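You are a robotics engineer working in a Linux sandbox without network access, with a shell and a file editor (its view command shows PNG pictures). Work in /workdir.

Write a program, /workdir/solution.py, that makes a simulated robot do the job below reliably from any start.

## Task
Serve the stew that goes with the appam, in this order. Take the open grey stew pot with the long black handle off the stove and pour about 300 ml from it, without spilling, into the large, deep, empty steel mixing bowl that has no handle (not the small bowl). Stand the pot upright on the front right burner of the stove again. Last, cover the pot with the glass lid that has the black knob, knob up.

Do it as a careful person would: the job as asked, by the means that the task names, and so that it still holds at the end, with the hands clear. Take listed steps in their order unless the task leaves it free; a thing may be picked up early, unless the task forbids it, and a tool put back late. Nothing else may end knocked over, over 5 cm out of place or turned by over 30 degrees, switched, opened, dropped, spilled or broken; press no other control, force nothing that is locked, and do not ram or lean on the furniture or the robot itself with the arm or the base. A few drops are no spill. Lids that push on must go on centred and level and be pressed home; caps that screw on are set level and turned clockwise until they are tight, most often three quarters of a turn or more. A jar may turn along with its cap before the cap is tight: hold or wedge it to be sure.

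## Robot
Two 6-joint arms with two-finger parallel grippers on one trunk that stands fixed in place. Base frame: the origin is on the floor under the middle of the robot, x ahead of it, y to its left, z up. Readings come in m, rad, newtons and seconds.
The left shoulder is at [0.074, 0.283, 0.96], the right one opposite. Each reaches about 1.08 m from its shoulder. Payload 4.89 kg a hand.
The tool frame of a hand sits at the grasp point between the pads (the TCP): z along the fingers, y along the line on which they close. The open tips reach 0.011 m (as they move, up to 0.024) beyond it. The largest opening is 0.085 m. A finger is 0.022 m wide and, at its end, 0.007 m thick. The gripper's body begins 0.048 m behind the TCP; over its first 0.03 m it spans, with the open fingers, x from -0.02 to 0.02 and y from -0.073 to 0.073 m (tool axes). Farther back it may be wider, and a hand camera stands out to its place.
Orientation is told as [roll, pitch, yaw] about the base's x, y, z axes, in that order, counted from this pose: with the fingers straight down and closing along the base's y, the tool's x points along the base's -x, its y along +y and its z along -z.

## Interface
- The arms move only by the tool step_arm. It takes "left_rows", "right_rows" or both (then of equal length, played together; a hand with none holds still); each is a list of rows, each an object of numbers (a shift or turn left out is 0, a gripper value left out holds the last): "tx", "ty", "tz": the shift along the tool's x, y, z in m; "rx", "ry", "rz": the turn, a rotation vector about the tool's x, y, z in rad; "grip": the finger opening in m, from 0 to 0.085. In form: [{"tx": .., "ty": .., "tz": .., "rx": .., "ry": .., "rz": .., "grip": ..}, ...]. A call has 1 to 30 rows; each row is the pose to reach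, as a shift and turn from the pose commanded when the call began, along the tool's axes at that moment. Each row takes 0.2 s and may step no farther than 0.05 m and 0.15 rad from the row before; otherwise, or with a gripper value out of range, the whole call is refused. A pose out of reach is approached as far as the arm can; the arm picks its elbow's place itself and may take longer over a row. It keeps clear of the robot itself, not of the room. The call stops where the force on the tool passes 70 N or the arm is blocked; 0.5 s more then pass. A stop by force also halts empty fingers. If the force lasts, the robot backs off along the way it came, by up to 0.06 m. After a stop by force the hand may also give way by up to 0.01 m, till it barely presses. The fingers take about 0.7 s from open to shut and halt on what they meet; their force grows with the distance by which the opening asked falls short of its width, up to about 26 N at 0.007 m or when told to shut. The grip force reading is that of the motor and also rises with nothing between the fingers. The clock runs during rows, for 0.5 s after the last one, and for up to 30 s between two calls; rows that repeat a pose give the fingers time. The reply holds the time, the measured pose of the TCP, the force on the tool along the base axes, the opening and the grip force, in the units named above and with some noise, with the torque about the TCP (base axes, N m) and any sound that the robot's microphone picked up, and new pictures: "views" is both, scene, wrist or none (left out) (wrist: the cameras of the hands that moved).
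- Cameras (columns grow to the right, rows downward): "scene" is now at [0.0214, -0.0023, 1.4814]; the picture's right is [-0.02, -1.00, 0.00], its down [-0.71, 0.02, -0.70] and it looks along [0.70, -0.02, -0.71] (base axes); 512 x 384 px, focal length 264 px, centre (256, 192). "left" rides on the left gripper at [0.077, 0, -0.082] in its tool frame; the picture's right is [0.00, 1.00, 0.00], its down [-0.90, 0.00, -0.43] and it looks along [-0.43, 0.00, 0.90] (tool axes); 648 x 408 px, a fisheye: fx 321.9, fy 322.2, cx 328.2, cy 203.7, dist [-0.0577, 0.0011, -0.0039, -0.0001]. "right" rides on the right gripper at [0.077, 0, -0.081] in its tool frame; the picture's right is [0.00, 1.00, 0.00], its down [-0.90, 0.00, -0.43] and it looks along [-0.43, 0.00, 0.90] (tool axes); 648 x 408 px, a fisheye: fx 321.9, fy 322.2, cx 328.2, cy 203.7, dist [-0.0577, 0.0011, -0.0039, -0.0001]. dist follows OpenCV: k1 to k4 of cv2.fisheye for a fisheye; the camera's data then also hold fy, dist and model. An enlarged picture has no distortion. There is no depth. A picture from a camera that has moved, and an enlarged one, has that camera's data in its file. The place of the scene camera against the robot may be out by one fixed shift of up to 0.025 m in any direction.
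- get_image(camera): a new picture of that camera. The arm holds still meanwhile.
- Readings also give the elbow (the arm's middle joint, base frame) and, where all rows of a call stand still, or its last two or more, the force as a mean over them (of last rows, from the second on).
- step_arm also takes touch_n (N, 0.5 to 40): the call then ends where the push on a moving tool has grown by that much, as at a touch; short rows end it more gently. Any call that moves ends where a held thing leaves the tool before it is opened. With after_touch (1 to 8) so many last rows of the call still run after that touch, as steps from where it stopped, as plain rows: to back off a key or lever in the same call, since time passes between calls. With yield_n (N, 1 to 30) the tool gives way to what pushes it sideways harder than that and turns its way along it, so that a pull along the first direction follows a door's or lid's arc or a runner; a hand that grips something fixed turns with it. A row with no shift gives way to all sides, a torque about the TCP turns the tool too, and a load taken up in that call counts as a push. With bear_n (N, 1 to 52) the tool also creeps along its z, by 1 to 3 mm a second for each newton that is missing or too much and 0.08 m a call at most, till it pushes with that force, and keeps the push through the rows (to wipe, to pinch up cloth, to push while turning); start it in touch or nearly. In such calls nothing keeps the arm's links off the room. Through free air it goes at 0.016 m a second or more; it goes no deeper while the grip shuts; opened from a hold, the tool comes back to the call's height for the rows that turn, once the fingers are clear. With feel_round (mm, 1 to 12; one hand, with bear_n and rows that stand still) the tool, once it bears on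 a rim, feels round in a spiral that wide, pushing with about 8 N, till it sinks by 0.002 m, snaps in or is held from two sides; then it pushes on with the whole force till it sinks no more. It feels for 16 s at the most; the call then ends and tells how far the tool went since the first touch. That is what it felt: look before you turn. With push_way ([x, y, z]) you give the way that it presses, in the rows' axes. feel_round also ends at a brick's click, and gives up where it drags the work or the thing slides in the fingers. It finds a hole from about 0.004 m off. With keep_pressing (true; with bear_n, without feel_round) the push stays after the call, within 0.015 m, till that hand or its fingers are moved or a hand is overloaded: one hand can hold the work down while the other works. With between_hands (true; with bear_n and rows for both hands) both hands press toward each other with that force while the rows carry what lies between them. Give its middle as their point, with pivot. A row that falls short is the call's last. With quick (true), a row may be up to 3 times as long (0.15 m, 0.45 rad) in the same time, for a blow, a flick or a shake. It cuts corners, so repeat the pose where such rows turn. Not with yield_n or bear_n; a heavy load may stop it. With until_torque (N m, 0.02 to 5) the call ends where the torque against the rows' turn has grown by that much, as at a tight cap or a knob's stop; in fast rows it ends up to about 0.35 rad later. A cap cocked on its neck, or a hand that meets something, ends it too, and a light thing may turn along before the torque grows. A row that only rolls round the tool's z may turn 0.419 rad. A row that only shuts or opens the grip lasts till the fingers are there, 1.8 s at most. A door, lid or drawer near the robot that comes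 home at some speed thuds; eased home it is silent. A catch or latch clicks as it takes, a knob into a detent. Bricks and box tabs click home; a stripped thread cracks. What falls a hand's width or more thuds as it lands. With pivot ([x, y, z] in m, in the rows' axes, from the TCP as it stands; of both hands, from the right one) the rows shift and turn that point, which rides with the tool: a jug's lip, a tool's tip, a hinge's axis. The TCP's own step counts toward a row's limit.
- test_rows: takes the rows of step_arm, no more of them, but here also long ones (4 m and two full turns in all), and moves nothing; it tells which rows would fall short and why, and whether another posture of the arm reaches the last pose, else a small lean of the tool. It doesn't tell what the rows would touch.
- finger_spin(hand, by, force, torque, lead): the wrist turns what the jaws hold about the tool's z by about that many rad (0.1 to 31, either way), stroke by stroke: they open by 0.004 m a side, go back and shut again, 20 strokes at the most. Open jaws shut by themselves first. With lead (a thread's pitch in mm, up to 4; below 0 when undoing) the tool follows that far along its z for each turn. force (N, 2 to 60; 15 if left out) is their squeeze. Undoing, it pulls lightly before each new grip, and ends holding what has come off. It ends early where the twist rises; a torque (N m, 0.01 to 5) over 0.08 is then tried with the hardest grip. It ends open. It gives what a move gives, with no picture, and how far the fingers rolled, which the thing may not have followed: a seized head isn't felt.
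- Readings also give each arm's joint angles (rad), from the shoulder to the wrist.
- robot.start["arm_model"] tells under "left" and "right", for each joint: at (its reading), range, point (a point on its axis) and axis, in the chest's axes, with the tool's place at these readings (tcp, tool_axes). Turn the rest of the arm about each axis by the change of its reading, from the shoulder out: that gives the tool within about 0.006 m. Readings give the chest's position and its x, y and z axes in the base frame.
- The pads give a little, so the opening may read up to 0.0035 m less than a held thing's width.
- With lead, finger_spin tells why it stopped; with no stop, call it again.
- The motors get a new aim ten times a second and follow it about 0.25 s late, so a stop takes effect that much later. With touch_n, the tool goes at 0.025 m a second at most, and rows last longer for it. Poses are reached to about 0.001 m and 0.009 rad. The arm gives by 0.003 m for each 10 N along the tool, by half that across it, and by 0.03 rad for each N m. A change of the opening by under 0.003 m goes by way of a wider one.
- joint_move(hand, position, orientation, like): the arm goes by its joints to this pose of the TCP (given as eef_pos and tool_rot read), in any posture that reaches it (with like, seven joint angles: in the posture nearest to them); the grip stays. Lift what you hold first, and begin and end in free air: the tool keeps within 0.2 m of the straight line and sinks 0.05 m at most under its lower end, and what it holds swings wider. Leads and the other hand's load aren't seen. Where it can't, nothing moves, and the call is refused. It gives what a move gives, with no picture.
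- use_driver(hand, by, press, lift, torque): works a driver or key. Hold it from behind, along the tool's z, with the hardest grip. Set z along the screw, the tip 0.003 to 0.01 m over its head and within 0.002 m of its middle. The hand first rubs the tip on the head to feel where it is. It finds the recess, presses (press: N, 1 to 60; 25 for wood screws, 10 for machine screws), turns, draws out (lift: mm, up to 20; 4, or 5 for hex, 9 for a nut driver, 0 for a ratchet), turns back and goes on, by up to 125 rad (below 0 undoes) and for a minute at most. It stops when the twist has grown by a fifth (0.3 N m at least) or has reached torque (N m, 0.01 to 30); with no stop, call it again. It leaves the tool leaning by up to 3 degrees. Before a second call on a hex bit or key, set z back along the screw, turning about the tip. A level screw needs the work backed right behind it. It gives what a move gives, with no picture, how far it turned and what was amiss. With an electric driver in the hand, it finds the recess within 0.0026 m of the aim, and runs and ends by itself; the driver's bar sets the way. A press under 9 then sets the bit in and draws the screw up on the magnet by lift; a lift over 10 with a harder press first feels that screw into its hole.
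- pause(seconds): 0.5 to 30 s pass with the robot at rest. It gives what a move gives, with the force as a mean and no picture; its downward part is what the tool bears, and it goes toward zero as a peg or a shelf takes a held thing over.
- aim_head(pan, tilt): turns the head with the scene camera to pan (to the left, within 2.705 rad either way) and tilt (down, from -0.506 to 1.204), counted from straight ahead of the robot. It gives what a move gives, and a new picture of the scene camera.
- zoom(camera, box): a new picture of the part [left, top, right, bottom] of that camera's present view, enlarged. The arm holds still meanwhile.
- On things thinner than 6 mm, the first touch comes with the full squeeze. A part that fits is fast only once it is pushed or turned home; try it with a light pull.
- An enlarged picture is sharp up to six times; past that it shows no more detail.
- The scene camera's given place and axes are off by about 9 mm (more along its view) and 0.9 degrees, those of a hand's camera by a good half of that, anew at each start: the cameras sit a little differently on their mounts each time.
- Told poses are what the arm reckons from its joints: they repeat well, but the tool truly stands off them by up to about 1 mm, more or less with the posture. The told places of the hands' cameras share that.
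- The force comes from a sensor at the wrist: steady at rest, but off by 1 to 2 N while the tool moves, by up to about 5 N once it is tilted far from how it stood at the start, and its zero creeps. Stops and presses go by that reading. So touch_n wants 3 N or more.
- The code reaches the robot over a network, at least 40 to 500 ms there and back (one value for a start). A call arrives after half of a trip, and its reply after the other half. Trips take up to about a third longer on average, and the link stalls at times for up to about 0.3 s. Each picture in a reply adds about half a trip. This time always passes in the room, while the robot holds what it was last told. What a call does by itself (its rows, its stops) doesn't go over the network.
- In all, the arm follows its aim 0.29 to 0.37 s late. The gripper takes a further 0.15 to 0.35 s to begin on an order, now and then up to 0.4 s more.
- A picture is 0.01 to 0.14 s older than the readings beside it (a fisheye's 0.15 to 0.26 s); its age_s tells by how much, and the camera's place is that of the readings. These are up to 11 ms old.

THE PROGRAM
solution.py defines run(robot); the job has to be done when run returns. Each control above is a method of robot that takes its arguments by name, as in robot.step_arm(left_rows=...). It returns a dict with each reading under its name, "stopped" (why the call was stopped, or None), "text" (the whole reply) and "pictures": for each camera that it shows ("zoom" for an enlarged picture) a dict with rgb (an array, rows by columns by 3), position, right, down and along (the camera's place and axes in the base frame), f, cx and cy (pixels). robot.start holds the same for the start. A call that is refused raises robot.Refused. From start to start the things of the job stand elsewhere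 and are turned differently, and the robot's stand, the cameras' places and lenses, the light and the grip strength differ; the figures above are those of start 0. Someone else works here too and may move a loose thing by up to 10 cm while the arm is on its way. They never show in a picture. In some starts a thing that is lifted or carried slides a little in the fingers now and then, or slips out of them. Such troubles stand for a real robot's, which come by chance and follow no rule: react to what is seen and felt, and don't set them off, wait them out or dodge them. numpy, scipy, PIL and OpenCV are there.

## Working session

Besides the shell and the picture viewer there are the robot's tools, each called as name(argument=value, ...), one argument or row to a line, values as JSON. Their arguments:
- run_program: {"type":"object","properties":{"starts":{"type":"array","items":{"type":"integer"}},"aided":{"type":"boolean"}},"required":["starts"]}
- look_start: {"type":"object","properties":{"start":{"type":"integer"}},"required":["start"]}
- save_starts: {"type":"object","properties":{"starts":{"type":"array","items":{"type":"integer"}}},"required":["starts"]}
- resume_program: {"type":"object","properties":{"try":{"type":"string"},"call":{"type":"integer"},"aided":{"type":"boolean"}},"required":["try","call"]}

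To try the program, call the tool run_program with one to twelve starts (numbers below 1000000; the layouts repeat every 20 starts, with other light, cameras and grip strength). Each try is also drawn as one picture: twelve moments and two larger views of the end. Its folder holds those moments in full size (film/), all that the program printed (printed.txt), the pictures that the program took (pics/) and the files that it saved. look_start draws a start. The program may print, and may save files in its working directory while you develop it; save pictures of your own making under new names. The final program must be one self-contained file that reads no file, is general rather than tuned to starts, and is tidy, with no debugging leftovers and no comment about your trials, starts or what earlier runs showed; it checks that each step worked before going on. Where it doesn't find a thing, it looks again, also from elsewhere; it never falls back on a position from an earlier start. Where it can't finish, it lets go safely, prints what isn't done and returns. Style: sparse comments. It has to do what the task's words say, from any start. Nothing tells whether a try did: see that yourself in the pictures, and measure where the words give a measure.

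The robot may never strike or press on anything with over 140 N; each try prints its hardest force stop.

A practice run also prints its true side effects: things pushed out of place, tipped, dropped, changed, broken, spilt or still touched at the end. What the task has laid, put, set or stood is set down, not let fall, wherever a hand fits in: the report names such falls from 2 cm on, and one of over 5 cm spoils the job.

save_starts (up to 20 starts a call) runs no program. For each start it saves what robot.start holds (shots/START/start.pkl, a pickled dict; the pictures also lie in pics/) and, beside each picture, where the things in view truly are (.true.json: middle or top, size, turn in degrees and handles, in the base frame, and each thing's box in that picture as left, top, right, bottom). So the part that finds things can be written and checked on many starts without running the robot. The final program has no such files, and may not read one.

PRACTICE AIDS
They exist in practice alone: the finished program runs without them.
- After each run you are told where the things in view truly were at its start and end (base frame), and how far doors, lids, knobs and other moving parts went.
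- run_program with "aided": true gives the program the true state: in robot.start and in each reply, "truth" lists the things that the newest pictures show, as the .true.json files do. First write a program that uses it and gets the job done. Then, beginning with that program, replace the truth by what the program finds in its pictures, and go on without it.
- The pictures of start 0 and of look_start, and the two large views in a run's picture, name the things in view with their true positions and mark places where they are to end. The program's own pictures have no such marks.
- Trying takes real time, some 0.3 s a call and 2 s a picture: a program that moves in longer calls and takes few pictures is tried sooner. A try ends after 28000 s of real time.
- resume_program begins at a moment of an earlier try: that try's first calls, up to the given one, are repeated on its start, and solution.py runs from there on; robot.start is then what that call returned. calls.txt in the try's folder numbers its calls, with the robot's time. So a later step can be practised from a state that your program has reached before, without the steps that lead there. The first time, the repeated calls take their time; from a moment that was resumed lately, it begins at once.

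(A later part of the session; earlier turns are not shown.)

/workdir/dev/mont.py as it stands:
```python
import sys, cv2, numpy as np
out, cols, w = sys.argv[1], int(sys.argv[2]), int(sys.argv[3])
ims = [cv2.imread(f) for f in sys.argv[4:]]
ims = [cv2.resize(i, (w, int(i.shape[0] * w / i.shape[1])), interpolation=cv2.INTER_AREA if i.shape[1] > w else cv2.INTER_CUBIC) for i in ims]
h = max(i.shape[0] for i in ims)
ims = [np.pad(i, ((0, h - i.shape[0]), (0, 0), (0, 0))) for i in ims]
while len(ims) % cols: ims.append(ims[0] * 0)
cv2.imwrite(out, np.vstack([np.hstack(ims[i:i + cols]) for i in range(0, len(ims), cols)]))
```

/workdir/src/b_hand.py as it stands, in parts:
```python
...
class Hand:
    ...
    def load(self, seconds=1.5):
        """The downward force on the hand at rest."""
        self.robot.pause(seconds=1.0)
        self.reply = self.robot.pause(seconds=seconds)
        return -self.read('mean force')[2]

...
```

```bash
cd /workdir; cut -c1-260 runs/021_start5/log.txt | grep -v '    find' | sed 's/ sag.*q\[/ q[/' | head -150
```

```text
1   play 5 None None False right t1.7 p[ 479.4 -250.2 1270.7] F[-0.1 -0.6 -0.4] M[ 0.1  0.  -0. ] open 85.3 ff 0 q[ 0.1 -0.1  0.   1.3  1.2  1.6  0.1]
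3   look p01_right
7   play 7 None None False right t4.7 p[ 498.3  -19.5 1113.2] F[-0.1 -1.2  0.1] M[ 0.1 -0.  -0. ] open 85.3 ff 0 q[0.5 0.2 0.  1.4 1.6 1.6 0.5]
9   look p02_right
10   again Bowl [496.7 -11.9 900.4] n[-0.9 -0.7] yaw -0.0 seen 0.96
10 DONE search Bowl [496.7 -11.9 900.4] n[-0.9 -0.7] yaw -0.0 seen 0.96
11   play 12 None None False right t8.3 p[ 379.3 -448.9 1249.6] F[0.3 0.  0.2] M[-0.  0. -0.] open 85.3 ff 0 q[-0.5 -0.4  0.   1.6  1.2  1.6 -0.5]
13   play 4 None None False left t9.8 p[ 599.6  329.7 1300.8] F[-0.2 -0.3 -0.4] M[ 0.1 -0.   0. ] open 85.3 ff 0 q[-0.1  0.1  0.   1.1  1.3  1.6 -0.1]
15   look p03_left
20   play 14 None None False left t15.3 p[ 648.5  291.7 1191.5] F[ 0.6 -0.8 -1. ] M[0.1 0.1 0. ] open 85.3 ff 0 q[-0.   0.1  0.   1.4  1.8  1.6 -1.6]
23   look p04_left
24   again Pot [ 726.7  293.  1030.8] n[0.1 2. ] yaw 20.6 seen 0.92
27   play 14 None None False left t19.7 p[ 643.3  292.8 1195.4] F[ 0.5 -1.  -0.9] M[0.2 0.1 0. ] open 85.3 ff 0 q[-0.   0.1  0.   1.4  1.8  1.6 -0. ]
29   look p05_left
31   again Pot [ 728.1  293.8 1031.2] n[-0.3  2. ] yaw 20.5 seen 0.98
33   play 14 None None False left t24.3 p[ 644.3  293.6 1195.8] F[ 0.7 -1.1 -0.6] M[0.2 0.1 0. ] open 85.3 ff 0 q[-0.   0.1  0.   1.4  1.8  1.6  1.6]
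37   look p06_left
39   again Pot [ 727.1  295.8 1030.9] n[-0.3  1.5] yaw 20.6 seen 0.93
42   play 14 None None False left t29.3 p[ 499.8  349.6 1300.7] F[-0.3 -0.8  0.2] M[ 0.1 -0.   0. ] open 85.3 ff 0 q[-0.1 -0.1  0.   1.2  1.2  1.6 -0.1]
53   play 7 None None False left t43.4 p[ 546.8  294.3 1115.8] F[ 2.2 -2.1 -2.5] M[ 0.2 -0.3  0.3] open 85.3 ff 0 q[ 0.1 -0.2  0.   2.1  0.2 -1.7  0. ]
60   look p07_left
60   again Pot [ 726.5  293.  1028.7] n[0.4 2. ] yaw 140.3 seen 0.93
61 POT Pot [ 727.2  293.7 1030. ] n[0.1 1.5] yaw 140.0 seen 0.94 burner [ 740.2  298.7 1030. ] mount [-0.5  0.4  0.3] [-0.2  0.4  0.7]
62   reaches True
64   play 9 0.076 None False left t47.5 p[ 511.3  448.1 1104.7] F[ 2.4 -0.6 -0.5] M[ 0.1 -0.1  0.3] open 76.3 ff 0 q[-0.1 -0.3  0.   2.3  0.4 -2.1 -0.9]
66   play 19 None None False right t52.1 p[ 659.5  107.2 1212.1] F[-1.9  6.1  1.6] M[-0.6  0.1 -0.5] open 85.3 ff 0 q[0.3 0.4 0.  1.5 3.1 0.8 2.8]
69   look p08_right
70 RMOUNT [ 0.9 -1.4  2.1] [0.1 0.3 0.3]
71   play 3 None None False left t54.0 p[ 528.2  436.8 1012.2] F[ 2.1 -0.8 -1. ] M[ 0.1 -0.1  0.2] open 76.3 ff 0 q[-0.  -0.   0.   2.4  0.8 -2.2 -0.9]
73   load 0.55 56.6 [1.95, -0.5, -0.55] [0.09, -0.07, 0.21]
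76   play 22 None 4 False left t61.7 p[ 617.   376.9 1012.4] F[ 1.4 -0.6 -0.5] M[ 0.1 -0.1  0.1] open 76.3 ff 0 q[ 0.1  0.2  0.   2.1  0.7 -2.3 -0.9]
80   play 17 None 3 True left t65.4 p[ 627.2  369.6 1012.4] F[ 0.2  0.2 -0.3] M[ 0.1 -0.1  0.2] open 76.3 ff 0 q[ 0.2  0.2  0.   2.1  0.7 -2.3 -0.9]
80   corner [91.1 42. ]
81   play 1 None None False left t66.3 p[ 626.2  371.3 1012.4] F[ 1.7 -1.  -0.6] M[ 0.1 -0.1  0.2] open 76.3 ff 0 q[ 0.1  0.2  0.   2.1  0.7 -2.3 -0.9]
82   play 13 None 3 True left t68.7 p[ 626.6  371.5 1017.6] F[ 1.7 -0.4 -2.5] M[ 0.2 -0.1  0.2] open 76.3 ff 0 q[ 0.1  0.2  0.   2.1  0.7 -2.3 -0.9]
82   corner [92.6 36.8]
85   play 5 None None False left t70.3 p[ 622.5  374.6 1011. ] F[ 2.4 -0.1 -0.5] M[0.4 0.3 0.3] open 77.7 ff 3 q[ 0.1  0.2  0.   2.1  0.7 -2.3 -0.8]
88   play 2 0.0 None False left t72.4 p[ 622.8  374.8 1009.4] F[ 2.5 -0.6 -3.8] M[1.2 0.8 0.2] open 69.6 ff 26 q[ 0.1  0.2  0.   2.1  0.7 -2.3 -0.8]
88 DONE seat_grip True
101   play 5 None None False left t75.8 p[ 622.7  374.3 1025.1] F[  2.8  -0.5 -24. ] M[1.9 2.  0.2] open 69.6 ff 25 q[ 0.1  0.2  0.   2.1  0.7 -2.3 -0.7]
113   load 22.98 78.5 [2.1, -0.46, -22.98] [1.78, 2.06, 0.17]
127   play 10 None None False left t81.2 p[ 622.2  375.  1060.9] F[  2.2  -0.6 -23.1] M[1.8 2.  0.2] open 69.6 ff 25 q[ 0.1  0.2  0.   2.   0.6 -2.3 -0.7]
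132   look p09_right
132 HOLD [102.8  73.4  32.2] [-28.8 101.2 -95.4] Pot [ 720.1  294.5 1091.1] n[-3.3  5.3] yaw 137.3 seen 0.00
132 DONE take_pot None
151   play 9 None None False right t84.4 p[ 495.2 -163.9 1125.7] F[-0.5  5.8  3.3] M[-0.8  0.   0. ] open 85.3 ff 0 q[-0.2 -0.1  0.   2.   1.4  0.5  1.1]
154   look p10_right
155   again Bowl [488.9 -18.1 896.9] n[ 0.2 -0.5] yaw 0.0 seen 0.97
155 DONE watch_bowl True
159   reaches True
186   play 19 None None False left t90.8 p[ 400.6  176.3 1060.3] F[  1.6  -1.8 -24.6] M[2.6 0.8 0.3] open 69.6 ff 24 q[ 0.8 -0.1  0.   2.3  0.6 -2.5 -0.8]
188   look p11_right
189 HOLD [104.5  75.1  31.9] [-28.6 101.5 -95.7] Pot [ 452.2   55.6 1079.1] n[0.3 1.5] yaw 110.3 seen 0.00
190   play 1 None None False right t92.1 p[ 487.5 -170.5 1122.2] F[-0.6  5.8  3.9] M[-0.9  0.   0. ] open 85.3 ff 0 q[-0.2 -0.1  0.   2.   1.4  0.5  1.1]
193   look p12_right
195   again None
197   play 4 None None False right t94.3 p[ 557.5 -134.5 1148.6] F[0.1 4.3 5.5] M[-1.  -0.2  0.2] open 85.3 ff 0 q[-0.1  0.2  0.   1.4  1.1  0.7  0.8]
203   look p13_right
203   again None
206   play 7 None None False right t96.9 p[ 420.4 -177.1 1123.9] F[-1.6  5.3  1.7] M[-0.6  0.  -0.3] open 85.3 ff 0 q[-0.4 -0.5  0.   2.3  1.7  0.4  1.4]
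210   look p14_right
210   again Bowl [490.2 -16.2 888.3] n[-2.4  2.3] yaw 0.1 seen 0.56
210 DONE watch_bowl True
228   play 13 None None False left t100.8 p[ 402.5  179.4 1022. ] F[  2.8  -1.1 -24. ] M[2.4 0.8 0.2] open 69.6 ff 25 q[ 0.8 -0.1  0.   2.3  0.6 -2.5 -0.9]
239   play 3 None None False right t102.0 p[ 488.8 -168.4 1113.1] F[-1.5  4.7  3.8] M[-0.9 -0.1 -0.1] open 85.3 ff 0 q[-0.2 -0.1  0.   2.   1.4  0.5  1.1]
245   look p15_right
245   again Bowl [491.5 -18.3 897.6] n[-0.7 -0.5] yaw -0.0 seen 0.60
245 DONE watch_bowl True
245 DONE carry_to_bowl -29.856738274706373
256   load 24.11 106.9 [1.64, -2.24, -24.11] [2.46, 0.82, 0.3]
301   play 14 None None False left t110.4 p[ 411.   161.7 1073.6] F[  2.3  -1.7 -22.3] M[2.  0.6 0.2] open 69.6 ff 25 q[ 0.8 -0.1  0.   2.1  0.2 -2.5 -1.1]
354   load 21.7 113.1 [2.22, -1.46, -21.7] [1.96, 0.56, 0.26]
391   load 21.39 115.8 [2.27, -1.78, -21.39] [1.93, 0.6, 0.26]
435   load 21.25 118.4 [2.24, -1.61, -21.25] [1.92, 0.61, 0.22]
476   play 12 None None False left t121.5 p[ 403.1  176.4 1030.6] F[  2.3  -1.4 -21.2] M[2.1 0.7 0.2] open 69.6 ff 25 q[ 0.8 -0.1  0.   2.3  0.6 -2.5 -0.9]
494   load 20.87 125.7 [2.2, -1.67, -20.87] [2.13, 0.73, 0.27]
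494 DONE pour None
514   play 12 None None False left t128.8 p[ 403.3  175.9 1061. ] F[  2.3  -1.3 -21.2] M[2.2 0.8 0.2] open 69.6 ff 25 q[ 0.8 -0.1  0.   2.3  0.6 -2.5 -0.8]
525   play 21 None None False left t133.6 p[ 634.2  377.8 1062. ] F[  2.   -0.7 -19.4] M[1.4 1.9 0.2] open 69.6 ff 25 q[ 0.1  0.2  0.   1.9  0.6 -2.4 -0.8]
531   play 9 None None False right t137.0 p[ 659.6  107.3 1212.1] F[-2.   5.2  1.6] M[-0.5  0.1 -0.4] open 85.3 ff 0 q[0.3 0.4 0.  1.5 3.1 0.8 2.8]
534   look p16_right
535 HOLD [102.4  73.   32.3] [-29.2 102.3 -94.9] Pot [ 737.5  301.  1079.3] n[0.2 1.1] yaw 139.8 seen 0.00
538   play 8 None None False left t139.7 p[ 636.   375.2 1023.8] F[  2.5  -0.4 -20.4] M[1.5 1.8 0.2] open 69.6 ff 25 q[ 0.2  0.3  0.   2.   0.6 -2.4 -0.8]
541   look p17_right
542 HOLD [102.2  73.8  31.5] [-28.9 101.2 -95.5] Pot [ 739.1  298.  1041.3] n[1.  2.3] yaw 139.9 seen 0.00
543   play 3 None None False left t141.4 p[ 636.   375.9 1020. ] F[  2.3  -0.2 -20.2] M[1.4 1.8 0.2] open 69.6 ff 25 q[ 0.2  0.3  0.   2.   0.7 -2.4 -0.8]
550   play 21 None 7 True left t145.1 p[ 636.1  376.2 1008.9] F[  1.5   0.  -14. ] M[1.2 1.5 0.2] open 69.6 ff 25 q[ 0.2  0.3  0.   2.   0.7 -2.4 -0.8]
552   play 2 0.076 None False left t147.8 p[ 635.8  376.3 1007.6] F[2.4 0.1 0.3] M[ 0.1 -0.   0.2] open 76.3 ff 0 q[ 0.2  0.3  0.   2.   0.7 -2.4 -0.8]
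552   corner [92.9 42.1]
554   play 4 None None False left t149.3 p[ 636.   378.8 1007.1] F[ 1.5 -0.9 -0.4] M[ 0.1 -0.   0.2] open 76.3 ff 0 q[ 0.1  0.3  0.   2.   0.7 -2.3 -1. ]
558   play 7 None None False left t151.5 p[ 534.1  446.9 1008.4] F[ 2.6 -1.3 -0.2] M[ 0.1 -0.   0.3] open 76.3 ff 0 q[-0.1 -0.   0.   2.4  0.8 -2.1 -1. ]
560   play 3 None None False left t153.0 p[ 526.1  451.7 1104.9] F[ 2.2 -0.7 -0.7] M[ 0.1 -0.1  0.2] open 76.3 ff 0 q[-0.1 -0.2  0.   2.2  0.4 -2.1 -0.9]
563   look p18_right
568   play 19 None None False right t157.9 p[ 379.3 -450.  1248.2] F[ 0.7 -0.6  0.2] M[ 0.1  0.1 -0. ] open 85.3 ff 0 q[-0.5 -0.4  0.   1.6  1.2  1.6 -0.5]
571   play 4 None None False left t159.4 p[ 527.6  451.1 1254.8] F[ 2.6  0.  -0.7] M[ 0.1 -0.1  0.2] open 76.3 ff 0 q[-0.1 -0.3  0.   1.9  0.  -2.1 -0.9]
584 DONE return_pot None
585   play 6 None None False right t174.4 p[ 479.3 -250.3 1268.9] F[ 0.1 -1.3  0.2] M[ 0.2  0.  -0. ] open 85.3 ff 0 q[ 0.1 -0.1  0.   1.3  1.2  1.6  0.1]
592   look p19_right
596   play 7 None None False right t178.3 p[ 493.5 -305.9 1029.1] F[ 0.2 -0.9  0.3] M[0.1 0.  0. ] open 85.3 ff 0 q[-0.  -0.1  0.   2.   1.9  1.6 -0. ]
603   look p20_right
603   again Lid [ 490.2 -307.5  806.9] n[-1.2 -0.5] yaw -0.0 seen 0.95
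603 DONE search Lid [ 490.2 -307.5  806.9] n[-1.2 -0.5] yaw -0.0 seen 0.95
606   play 11 None None False right t181.7 p[ 299.3 -599.6 1246.7] F[ 0.3 -0.3  0.6] M[ 0.   0.1 -0. ] open 85.3 ff 0 q[-1.1 -0.5  0.   1.7  1.2  1.6 -1.1]
606   reaches True
610   play 16 0.085 None False left t185.7 p[ 488.3 -307.2 1248.5] F[0.1 0.2 0.3] M[ 0.   0.1 -0. ] open 85.3 ff 0 q[0.8 0.7 0.  0.4 1.5 1.3 2.6]
611   play 9 None None False left t188.1 p[ 489.5 -306.9  918. ] F[-0.5 -0.1 -0.4] M[ 0. -0.  0.] open 85.3 ff 0 q[0.8 0.8 0.  1.3 2.4 1.3 2.6]
616   look p21_left
617   again Lid [ 488.4 -303.3  808.2] n[-0.5 -0.3] yaw -0.0 seen 0.80
618   play 2 None None False left t189.7 p[ 488.1 -302.5  873.5] F[-0.7  0.1  0.6] M[ 0.1 -0.   0.1] open 85.3 ff 0 q[0.8 0.8 0.  1.3 2.5 1.3 2.6]
620   play 7 None 4 False left t191.8 p[ 488.5 -302.   848.1] F[ 0.2 -0.5 -0.3] M[0.1 0.1 0. ] open 85.3 ff 0 q[0.8 0.8 0.  1.3 2.5 1.3 2.6]
622   play 2 0.0 None False left t194.1 p[ 488.7 -301.8  849.4] F[-0.3 -0.1  1.1] M[-0.2  0.   0.1] open 49.3 ff 25 q[0.8 0.8 0.  1.3 2.5 1.3 2.6]
624   play 5 None None False left t195.7 p[ 488.5 -302.4  868.5] F[-0.5 -0.5 -4.4] M[ 0.1 -0.   0. ] open 49.3 ff 25 q[0.8 0.8 0.  1.3 2.5 1.3 2.6]
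624 DONE take_lid <<run_path>.Hold object at 0x7fd2eada2210>
628   play 15 None None False left t199.4 p[ 488.1 -302.9 1136.8] F[-0.5  0.2 -3.9] M[0. 0. 0.] open 49.3 ff 25 q[0.8 0.6 0.  0.9 1.9 1.3 2.6]
631   look p22_left
638   play 30 None None False left t206.2 p[ 739.4  299.1 1139.5] F[ 0.5 -0.8 -4.9] M[0.1 0.1 0. ] open 49.3 ff 25 q[-0.1  0.2  0.   1.5  2.1  1.3  2.6]
641   look p23_left
643   play 6 None None False left t208.3 p[ 739.   299.9 1091. ] F[ 0.7 -1.  -4.6] M[0.1 0.1 0. ] open 49.3 ff 25 q[-0.1  0.2  0.   1.6  2.2  1.3  2.6]
646   play 23 None 4 True left t211.3 p[ 738.6  300.4 1073.6] F[ 0.1 -2.  -3.2] M[0.1 0.  0.1] open 49.3 ff 26 q[-0.1  0.3  0.   1.6  2.2  1.3  2.5]
649   play 2 0.085 None False left t213.0 p[ 738.6  300.4 1073.7] F[ 1.2 -0.7 -1.4] M[ 0.1  0.1 -0. ] open 85.3 ff 0 q[-0.1  0.3  0.   1.6  2.2  1.3  2.5]
651   play 6 None None False left t214.8 p[ 738.2  299.4 1193.4] F[ 0.4 -0.5 -0.6] M[0.1 0.1 0. ] open 85.3 ff 0 q[-0.1  0.2  0.   1.3  1.9  1.3  2.6]
651 DONE put_lid None
653   look p24_left
657   play 20 None None False right t220.6 p[ 657.5  108.1 1209.4] F[-1.9  6.2  1.6] M[-0.6  0.1 -0.5] open 85.3 ff 0 q[0.3 0.4 0.  1.5 3.1 0.8 2.8]
659   look p25_right
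659 DONE cover_pot None
```

View /workdir/runs/021_start5/film.png

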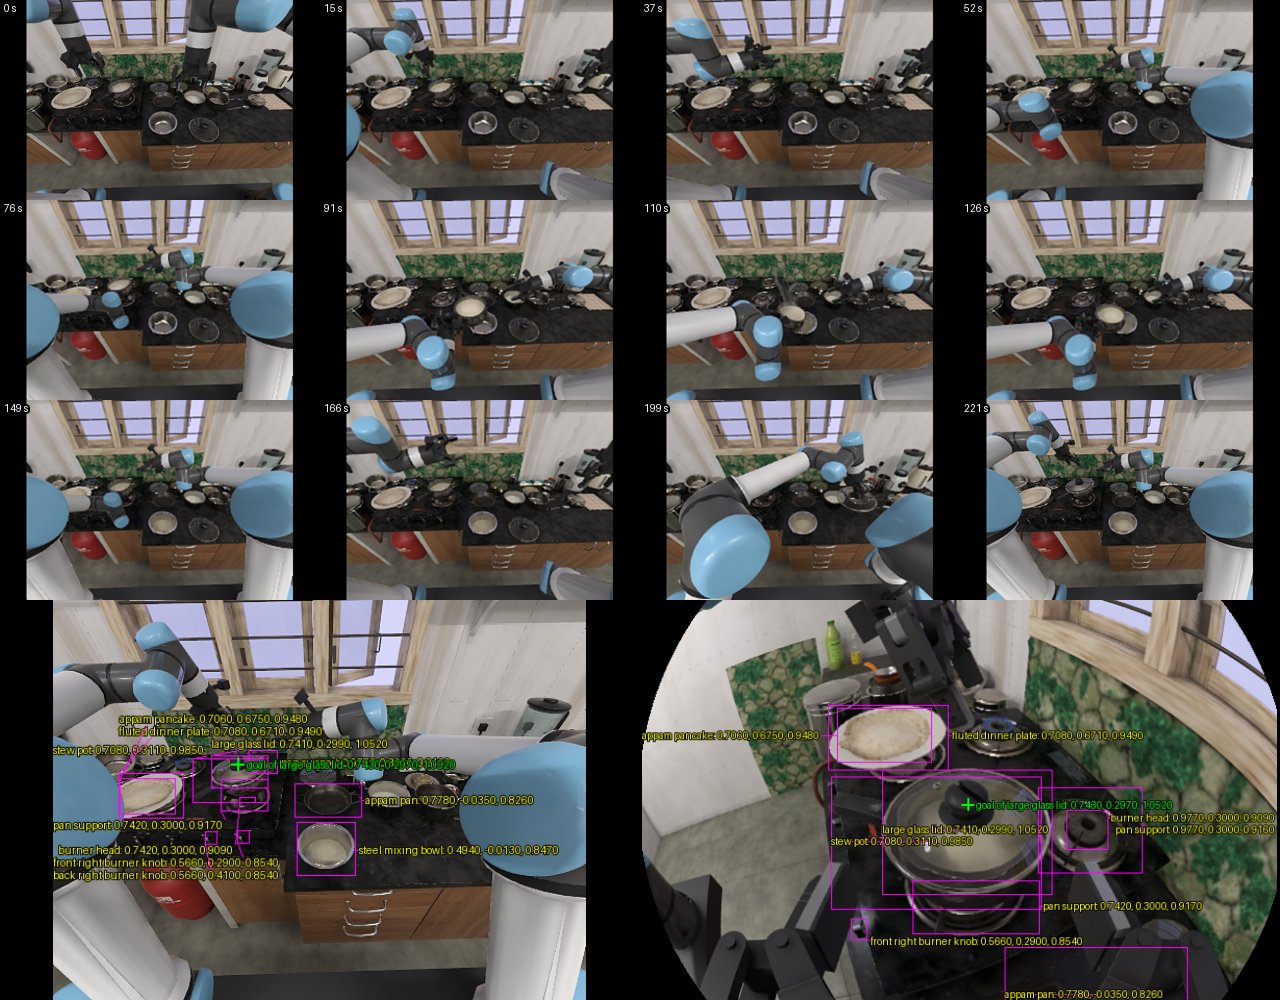

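```bash
cd /workdir; for s in 0 15 17; do echo == $s; grep -E 'POT|RMOUNT|corner|HOLD|load|again|RAISED|play 2 0.0 |None 7' runs/021_start$s/log.txt | sed 's/ sag.*//' | cut -c1-170; done; grep -A3 'p12_right\|p13_right' runs/021_start5/log.txt | cut -c1-200
cat > dev/p2png.py <<'E'
import pickle, sys, cv2, glob, os
for f in sys.argv[1:]:
    cv2.imwrite('/tmp/d/' + f.split('/')[-2].replace('start','') + '_' + os.path.basename(f)[:3] + '.png', pickle.load(open(f,'rb'))['rgb'][:,:,::-1])
E
python dev/p2png.py runs/021_start5/p*.pkl; python dev/mont.py /tmp/m.png 4 480 /tmp/d/021_5_p{08,09,11,18,12,13,14,15,21,22,23,24}.png
```

```text
== 0
12   again Bowl [538.1  46.7 895.7] n[ 0.  -0.3] yaw 0.0 seen 1.00
28   again Pot [ 777.5  344.1 1032.3] n[0.  1.8] yaw 21.1 seen 0.91
35   again Pot [ 776.9  343.1 1031.8] n[-0.1  1.8] yaw 21.0 seen 0.97
42   again Pot [ 777.6  342.6 1032.5] n[-0.   1.8] yaw 21.1 seen 0.95
66   again Pot [ 776.6  342.2 1031.3] n[0.2 2.2] yaw 140.5 seen 0.87
67 POT Pot [ 778.1  342.9 1030.3] n[0.1 1.6] yaw 140.5 seen 0.92 burner [ 791.1  347.9 1030.3] mount [-1.3  0.6  1.8] [-0.1  0.1  0.6]
76 RMOUNT [-2.1 -1.2 -0.2] [ 0.1 -0.3  0.3]
80   load -1.48 69.8 [-0.6, 0.39, 1.48] [-0.14, 0.25, -0.16]
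88   corner [92.5 41.8]
91   corner [94.4 36.7]
101   play 2 0.0 None False left t87.7 p[ 672.4  422.6 1009.6] F[-2.7 -0.9 -3.6] M[ 1.1  1.5 -0.4] open 68.3 ff 25
116   load 21.34 93.3 [-0.89, 0.0, -21.34] [1.52, 2.24, -0.16]
140 HOLD [102.5  74.5  26.8] [-34.7 101.4 -97.5] Pot [ 767.1  339.2 1090.2] n[-3.   3.7] yaw 132.6 seen 0.00
151   again Bowl [543.1  43.1 899.5] n[-0.2 -1.1] yaw -0.0 seen 0.94
179 HOLD [103.3  76.5  22.7] [-37. 101. -99.] Pot [ 504.4  115.4 1081.1] n[1.2 1. ] yaw 108.3 seen 0.00
184   again None
190   again None
199   again Bowl [544.9  44.7 888.2] n[-2.8  1. ] yaw 0.0 seen 0.57
243   again Bowl [543.5  42.1 899.9] n[-0.6 -0.5] yaw -0.0 seen 0.59
254   load 21.53 129.4 [-1.84, 0.14, -21.53] [2.2, 1.28, -0.17]
362   load 18.58 136.5 [-1.33, 0.68, -18.58] [1.65, 1.07, -0.19]
411   load 18.62 139.9 [-1.6, 0.41, -18.62] [1.63, 1.06, -0.17]
466   load 18.58 143.3 [-1.74, 0.15, -18.58] [1.65, 1.0, -0.14]
523   load 18.51 151.5 [-2.47, 0.77, -18.51] [1.87, 1.11, -0.31]
553 HOLD [102.6  76.   23.2] [-37.5 101.3 -98.8] Pot [ 791.6  349.1 1080.3] n[0.4 1.6] yaw 140.6 seen 0.00
561 HOLD [102.5  76.   23.1] [-37.4 101.2 -98.8] Pot [ 790.9  347.5 1042.1] n[0.5 1.7] yaw 140.6 seen 0.00
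570   play 21 None 7 True left t172.8 p[ 683.5  417.6 1010. ] F[ -0.4   0.3 -13.9] M[ 0.9  1.8 -0.1] open 70.4 ff 26
572   corner [92.  36.8]
624   again Lid [ 528.3 -366.6  805.8] n[-0.8 -0.2] yaw -0.0 seen 0.96
630 play RAISED Trouble('left hand: a pose is out of reach')
630 take_lid RAISED Trouble('left hand: a pose is out of reach')
630 cover_pot RAISED Trouble('left hand: a pose is out of reach')
== 15
10   again Bowl [ 568.8 -130.2  894.3] n[-0.3  0.4] yaw 0.0 seen 1.00
26   again Pot [ 781.1  247.4 1027.5] n[0.1 0.9] yaw 19.9 seen 0.97
32   again Pot [ 775.1  244.4 1025.5] n[0.4 1.6] yaw 19.6 seen 0.96
40   again Pot [ 778.1  238.2 1027.3] n[-0.3  2. ] yaw 19.6 seen 0.93
64   again Pot [ 783.6  242.6 1034.1] n[-0.3  0.9] yaw 140.5 seen 0.87
65 POT Pot [ 778.8  243.2 1030.4] n[0.  1.5] yaw 140.2 seen 0.93 burner [ 792.8  250.2 1030.4] mount [-3.2 -2.8 -2.8] [-0.2 -0.3 -0.4]
77 RMOUNT [-0.8 -1.2 -1.6] [-0.2  0.2 -0.1]
80   load -1.14 67.4 [-2.4, -0.44, 1.14] [-0.1, 0.09, -0.22]
88   corner [93.  42.2]
91   corner [94.7 37.1]
96   play 2 0.0 None False left t84.5 p[ 672.6  324.8 1008.8] F[-2.6 -2.  -2.8] M[ 1.1  1.2 -0.1] open 68.4 ff 26
116   load 21.26 90.5 [-2.82, -0.52, -21.26] [1.6, 2.2, -0.25]
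144 HOLD [106.1  73.   34.2] [-28.8 101.8 -95.5] Pot [ 773.6  244.5 1093.4] n[-3.7  5.3] yaw 137.2 seen 0.00
169   again Bowl [ 569.8 -131.6  898. ] n[ 0.1 -1. ] yaw 0.0 seen 1.00
207 HOLD [106.   71.8  35.1] [-28.2 101.6 -96. ] Pot [ 533.   -54.9 1081.4] n[0.7 1.4] yaw 110.2 seen 0.00
211   again Bowl [ 569.8 -132.4  898.8] n[ 0.6 -1.3] yaw 0.0 seen 0.83
238   again Bowl [ 569.7 -131.9  898.1] n[-0.5 -0.9] yaw -0.0 seen 0.69
244   load 20.79 118.6 [-2.46, -1.13, -20.79] [2.34, 1.16, 0.14]
339   load 18.49 125.7 [-2.25, -0.89, -18.49] [1.82, 0.84, -0.01]
397   load 18.36 128.9 [-2.02, -0.98, -18.36] [1.82, 0.84, 0.07]
447   load 18.55 132.2 [-1.88, -0.71, -18.55] [1.8, 0.85, 0.0]
508   load 17.3 140.4 [-2.62, -1.92, -17.3] [2.03, 1.08, 0.18]
536 HOLD [106.7  72.3  34. ] [-28.9 101.8 -95.6] Pot [ 792.8  249.  1080. ] n[0.1 1. ] yaw 140.0 seen 0.00
543 HOLD [106.2  72.9  33.5] [-28.8 101.7 -95.7] Pot [ 792.2  249.6 1041.5] n[0.2 1.3] yaw 140.0 seen 0.00
548   play 21 None 7 True left t162.6 p[ 685.9  327.3 1008.6] F[ -2.4  -0.4 -12.6] M[ 1.   1.6 -0.2] open 68.4 ff 26
554   corner [94.9 42. ]
602   again Lid [ 545.1 -567.2  805.6] n[-0.7  0.2] yaw 0.0 seen 0.98
608   again Lid [ 545.1 -566.1  806.6] n[-0.4  0.4] yaw 0.0 seen 0.98
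615   play 2 0.0 None False right t214.3 p[ 545.2 -564.3  847.5] F[-0.9  0.3  0.2] M[ 0.3 -0.1  0.2] open 49.2 ff 28
647   again Lid [ 545.4 -369.7  805.6] n[-0.7  0. ] yaw 0.0 seen 0.94
655 play RAISED Trouble('left hand: a pose is out of reach')
655 take_lid RAISED Trouble('left hand: a pose is out of reach')
655 cover_pot RAISED Trouble('left hand: a pose is out of reach')
== 17
11   again Bowl [577.2  55.4 897.1] n[ 0.5 -0.1] yaw 0.0 seen 0.86
26   again Pot [ 829.1  331.2 1025.4] n[0.1 2. ] yaw 20.5 seen 0.98
32   again Pot [ 842.2  344.3 1029.4] n[-0.4  1.7] yaw 20.4 seen 0.92
39   again Pot [ 829.4  357.4 1025.9] n[-0.   1.2] yaw 20.5 seen 0.97
63   again Pot [ 830.9  344.5 1016. ] n[0.5 1.8] yaw 140.4 seen 0.85
63 POT Pot [ 828.2  344.2 1030.1] n[0.2 1.5] yaw 140.3 seen 0.92 burner [ 840.2  349.2 1030.1] mount [11.2  0.  -5.2] [-0.1  0.4  0.2]
74 RMOUNT [-0.5 -0.3  2.5] [0.1 0.  0.4]
77   load -0.82 63.4 [-0.25, 0.77, 0.82] [-0.14, -0.01, -0.08]
85   corner [92.  41.1]
88   corner [93.4 37. ]
97   play 2 0.0 None False left t80.6 p[ 723.5  425.  1009.5] F[ 0.6  0.4 -1.3] M[ 0.8  0.9 -0.1] open 70.1 ff 20
116   load 22.01 86.1 [-0.4, 0.83, -22.01] [1.65, 1.96, -0.11]
131 HOLD [103.5  74.5  33.2] [-29.6 101.4 -95.2] Pot [ 822.2  344.  1090.2] n[-3.1  4.5] yaw 136.6 seen 0.00
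150   again Bowl [575.4  54.  895.8] n[ 0.7 -0.8] yaw 0.0 seen 0.98
194 HOLD [100.9  81.4  27.3] [-34.7 100.  -94.9] Pot [ 532.4  126.2 1074.5] n[ 0.8 -2. ] yaw 107.3 seen 0.00
202   again None
208   again None
214   again Bowl [570.8  51.  904.4] n[0.7 0.7] yaw -0.0 seen 0.61
252   again Bowl [575.3  53.9 894.9] n[-1.4 -0.7] yaw -0.0 seen 0.63
265   load 22.21 118.1 [-0.4, 0.88, -22.21] [2.26, 0.94, -0.06]
356   load 19.48 124.8 [-0.36, 1.02, -19.48] [1.7, 0.76, -0.14]
408   load 19.26 127.7 [-0.5, 1.12, -19.26] [1.69, 0.73, -0.18]
451   load 19.19 130.6 [-0.5, 1.2, -19.19] [1.68, 0.73, -0.15]
515   load 18.72 139.2 [-0.51, 1.18, -18.72] [1.91, 0.88, -0.19]
541 HOLD [99.6 82.5 28. ] [-35.1 100.  -94.3] Pot [ 840.6  349.6 1078.3] n[0.8 1.4] yaw 140.3 seen 0.00
548 HOLD [100.4  81.3  26.9] [-34.8  99.9 -94.7] Pot [ 839.6  348.7 1042.5] n[0.6 1.8] yaw 140.3 seen 0.00
553   play 21 None 7 True left t159.6 p[ 734.2  425.2 1009. ] F[  0.8  -0.4 -13.5] M[ 1.   1.3 -0.1] open 74.8 ff 21
558   corner [92.6 37.5]
605   again Lid [ 607.3 -476.5  805.1] n[-0.2  0.2] yaw 0.0 seen 0.99
611   again Lid [ 626.4 -523.2  805.6] n[-1.1  0.6] yaw 0.0 seen 0.92
619   again Lid [ 640.9 -556.2  805.9] n[-0.9  0.4] yaw 0.0 seen 0.94
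625   again Lid [ 641.2 -556.2  805.3] n[-0.8  0.1] yaw 0.0 seen 1.00
632   play 2 0.0 None False right t214.4 p[ 644.7 -555.8  846.1] F[-1.3 -0.2  5.1] M[ 0.4 -0.1  0.2] open 49.2 ff 20
661   again Lid [ 577.8 -352.2  804.9] n[-1.1 -0.3] yaw -0.0 seen 0.97
668 play RAISED Trouble('left hand: a pose is out of reach')
668 take_lid RAISED Trouble('left hand: a pose is out of reach')
668 cover_pot RAISED Trouble('left hand: a pose is out of reach')
193   look p12_right
194     find Bowl [488.9 -18.1 896.9] n[0. 0.] yaw 0.0 seen 0.00 -> Bowl [492.3 -14.9 882. ] n[-1.4 -0. ] yaw -0.0 seen 0.41
195     find Bowl [489.4 -17.6 896.9] n[0. 0.] yaw 0.0 seen 0.00 -> Bowl [492.5 -15.3 883.4] n[-1.9  0.2] yaw 0.0 seen 0.42
195   again None
--
203   look p13_right
203     find Bowl [488.9 -18.1 896.9] n[0. 0.] yaw 0.0 seen 0.00 -> Bowl [492.7 -15.1 880.8] n[-0.9  1.1] yaw 0.0 seen 0.47
203     find Bowl [492.4 -17.6 896.9] n[0. 0.] yaw 0.0 seen 0.00 -> Bowl [492.7 -15.1 880.8] n[-0.9  1.1] yaw 0.0 seen 0.48
203   again None
```

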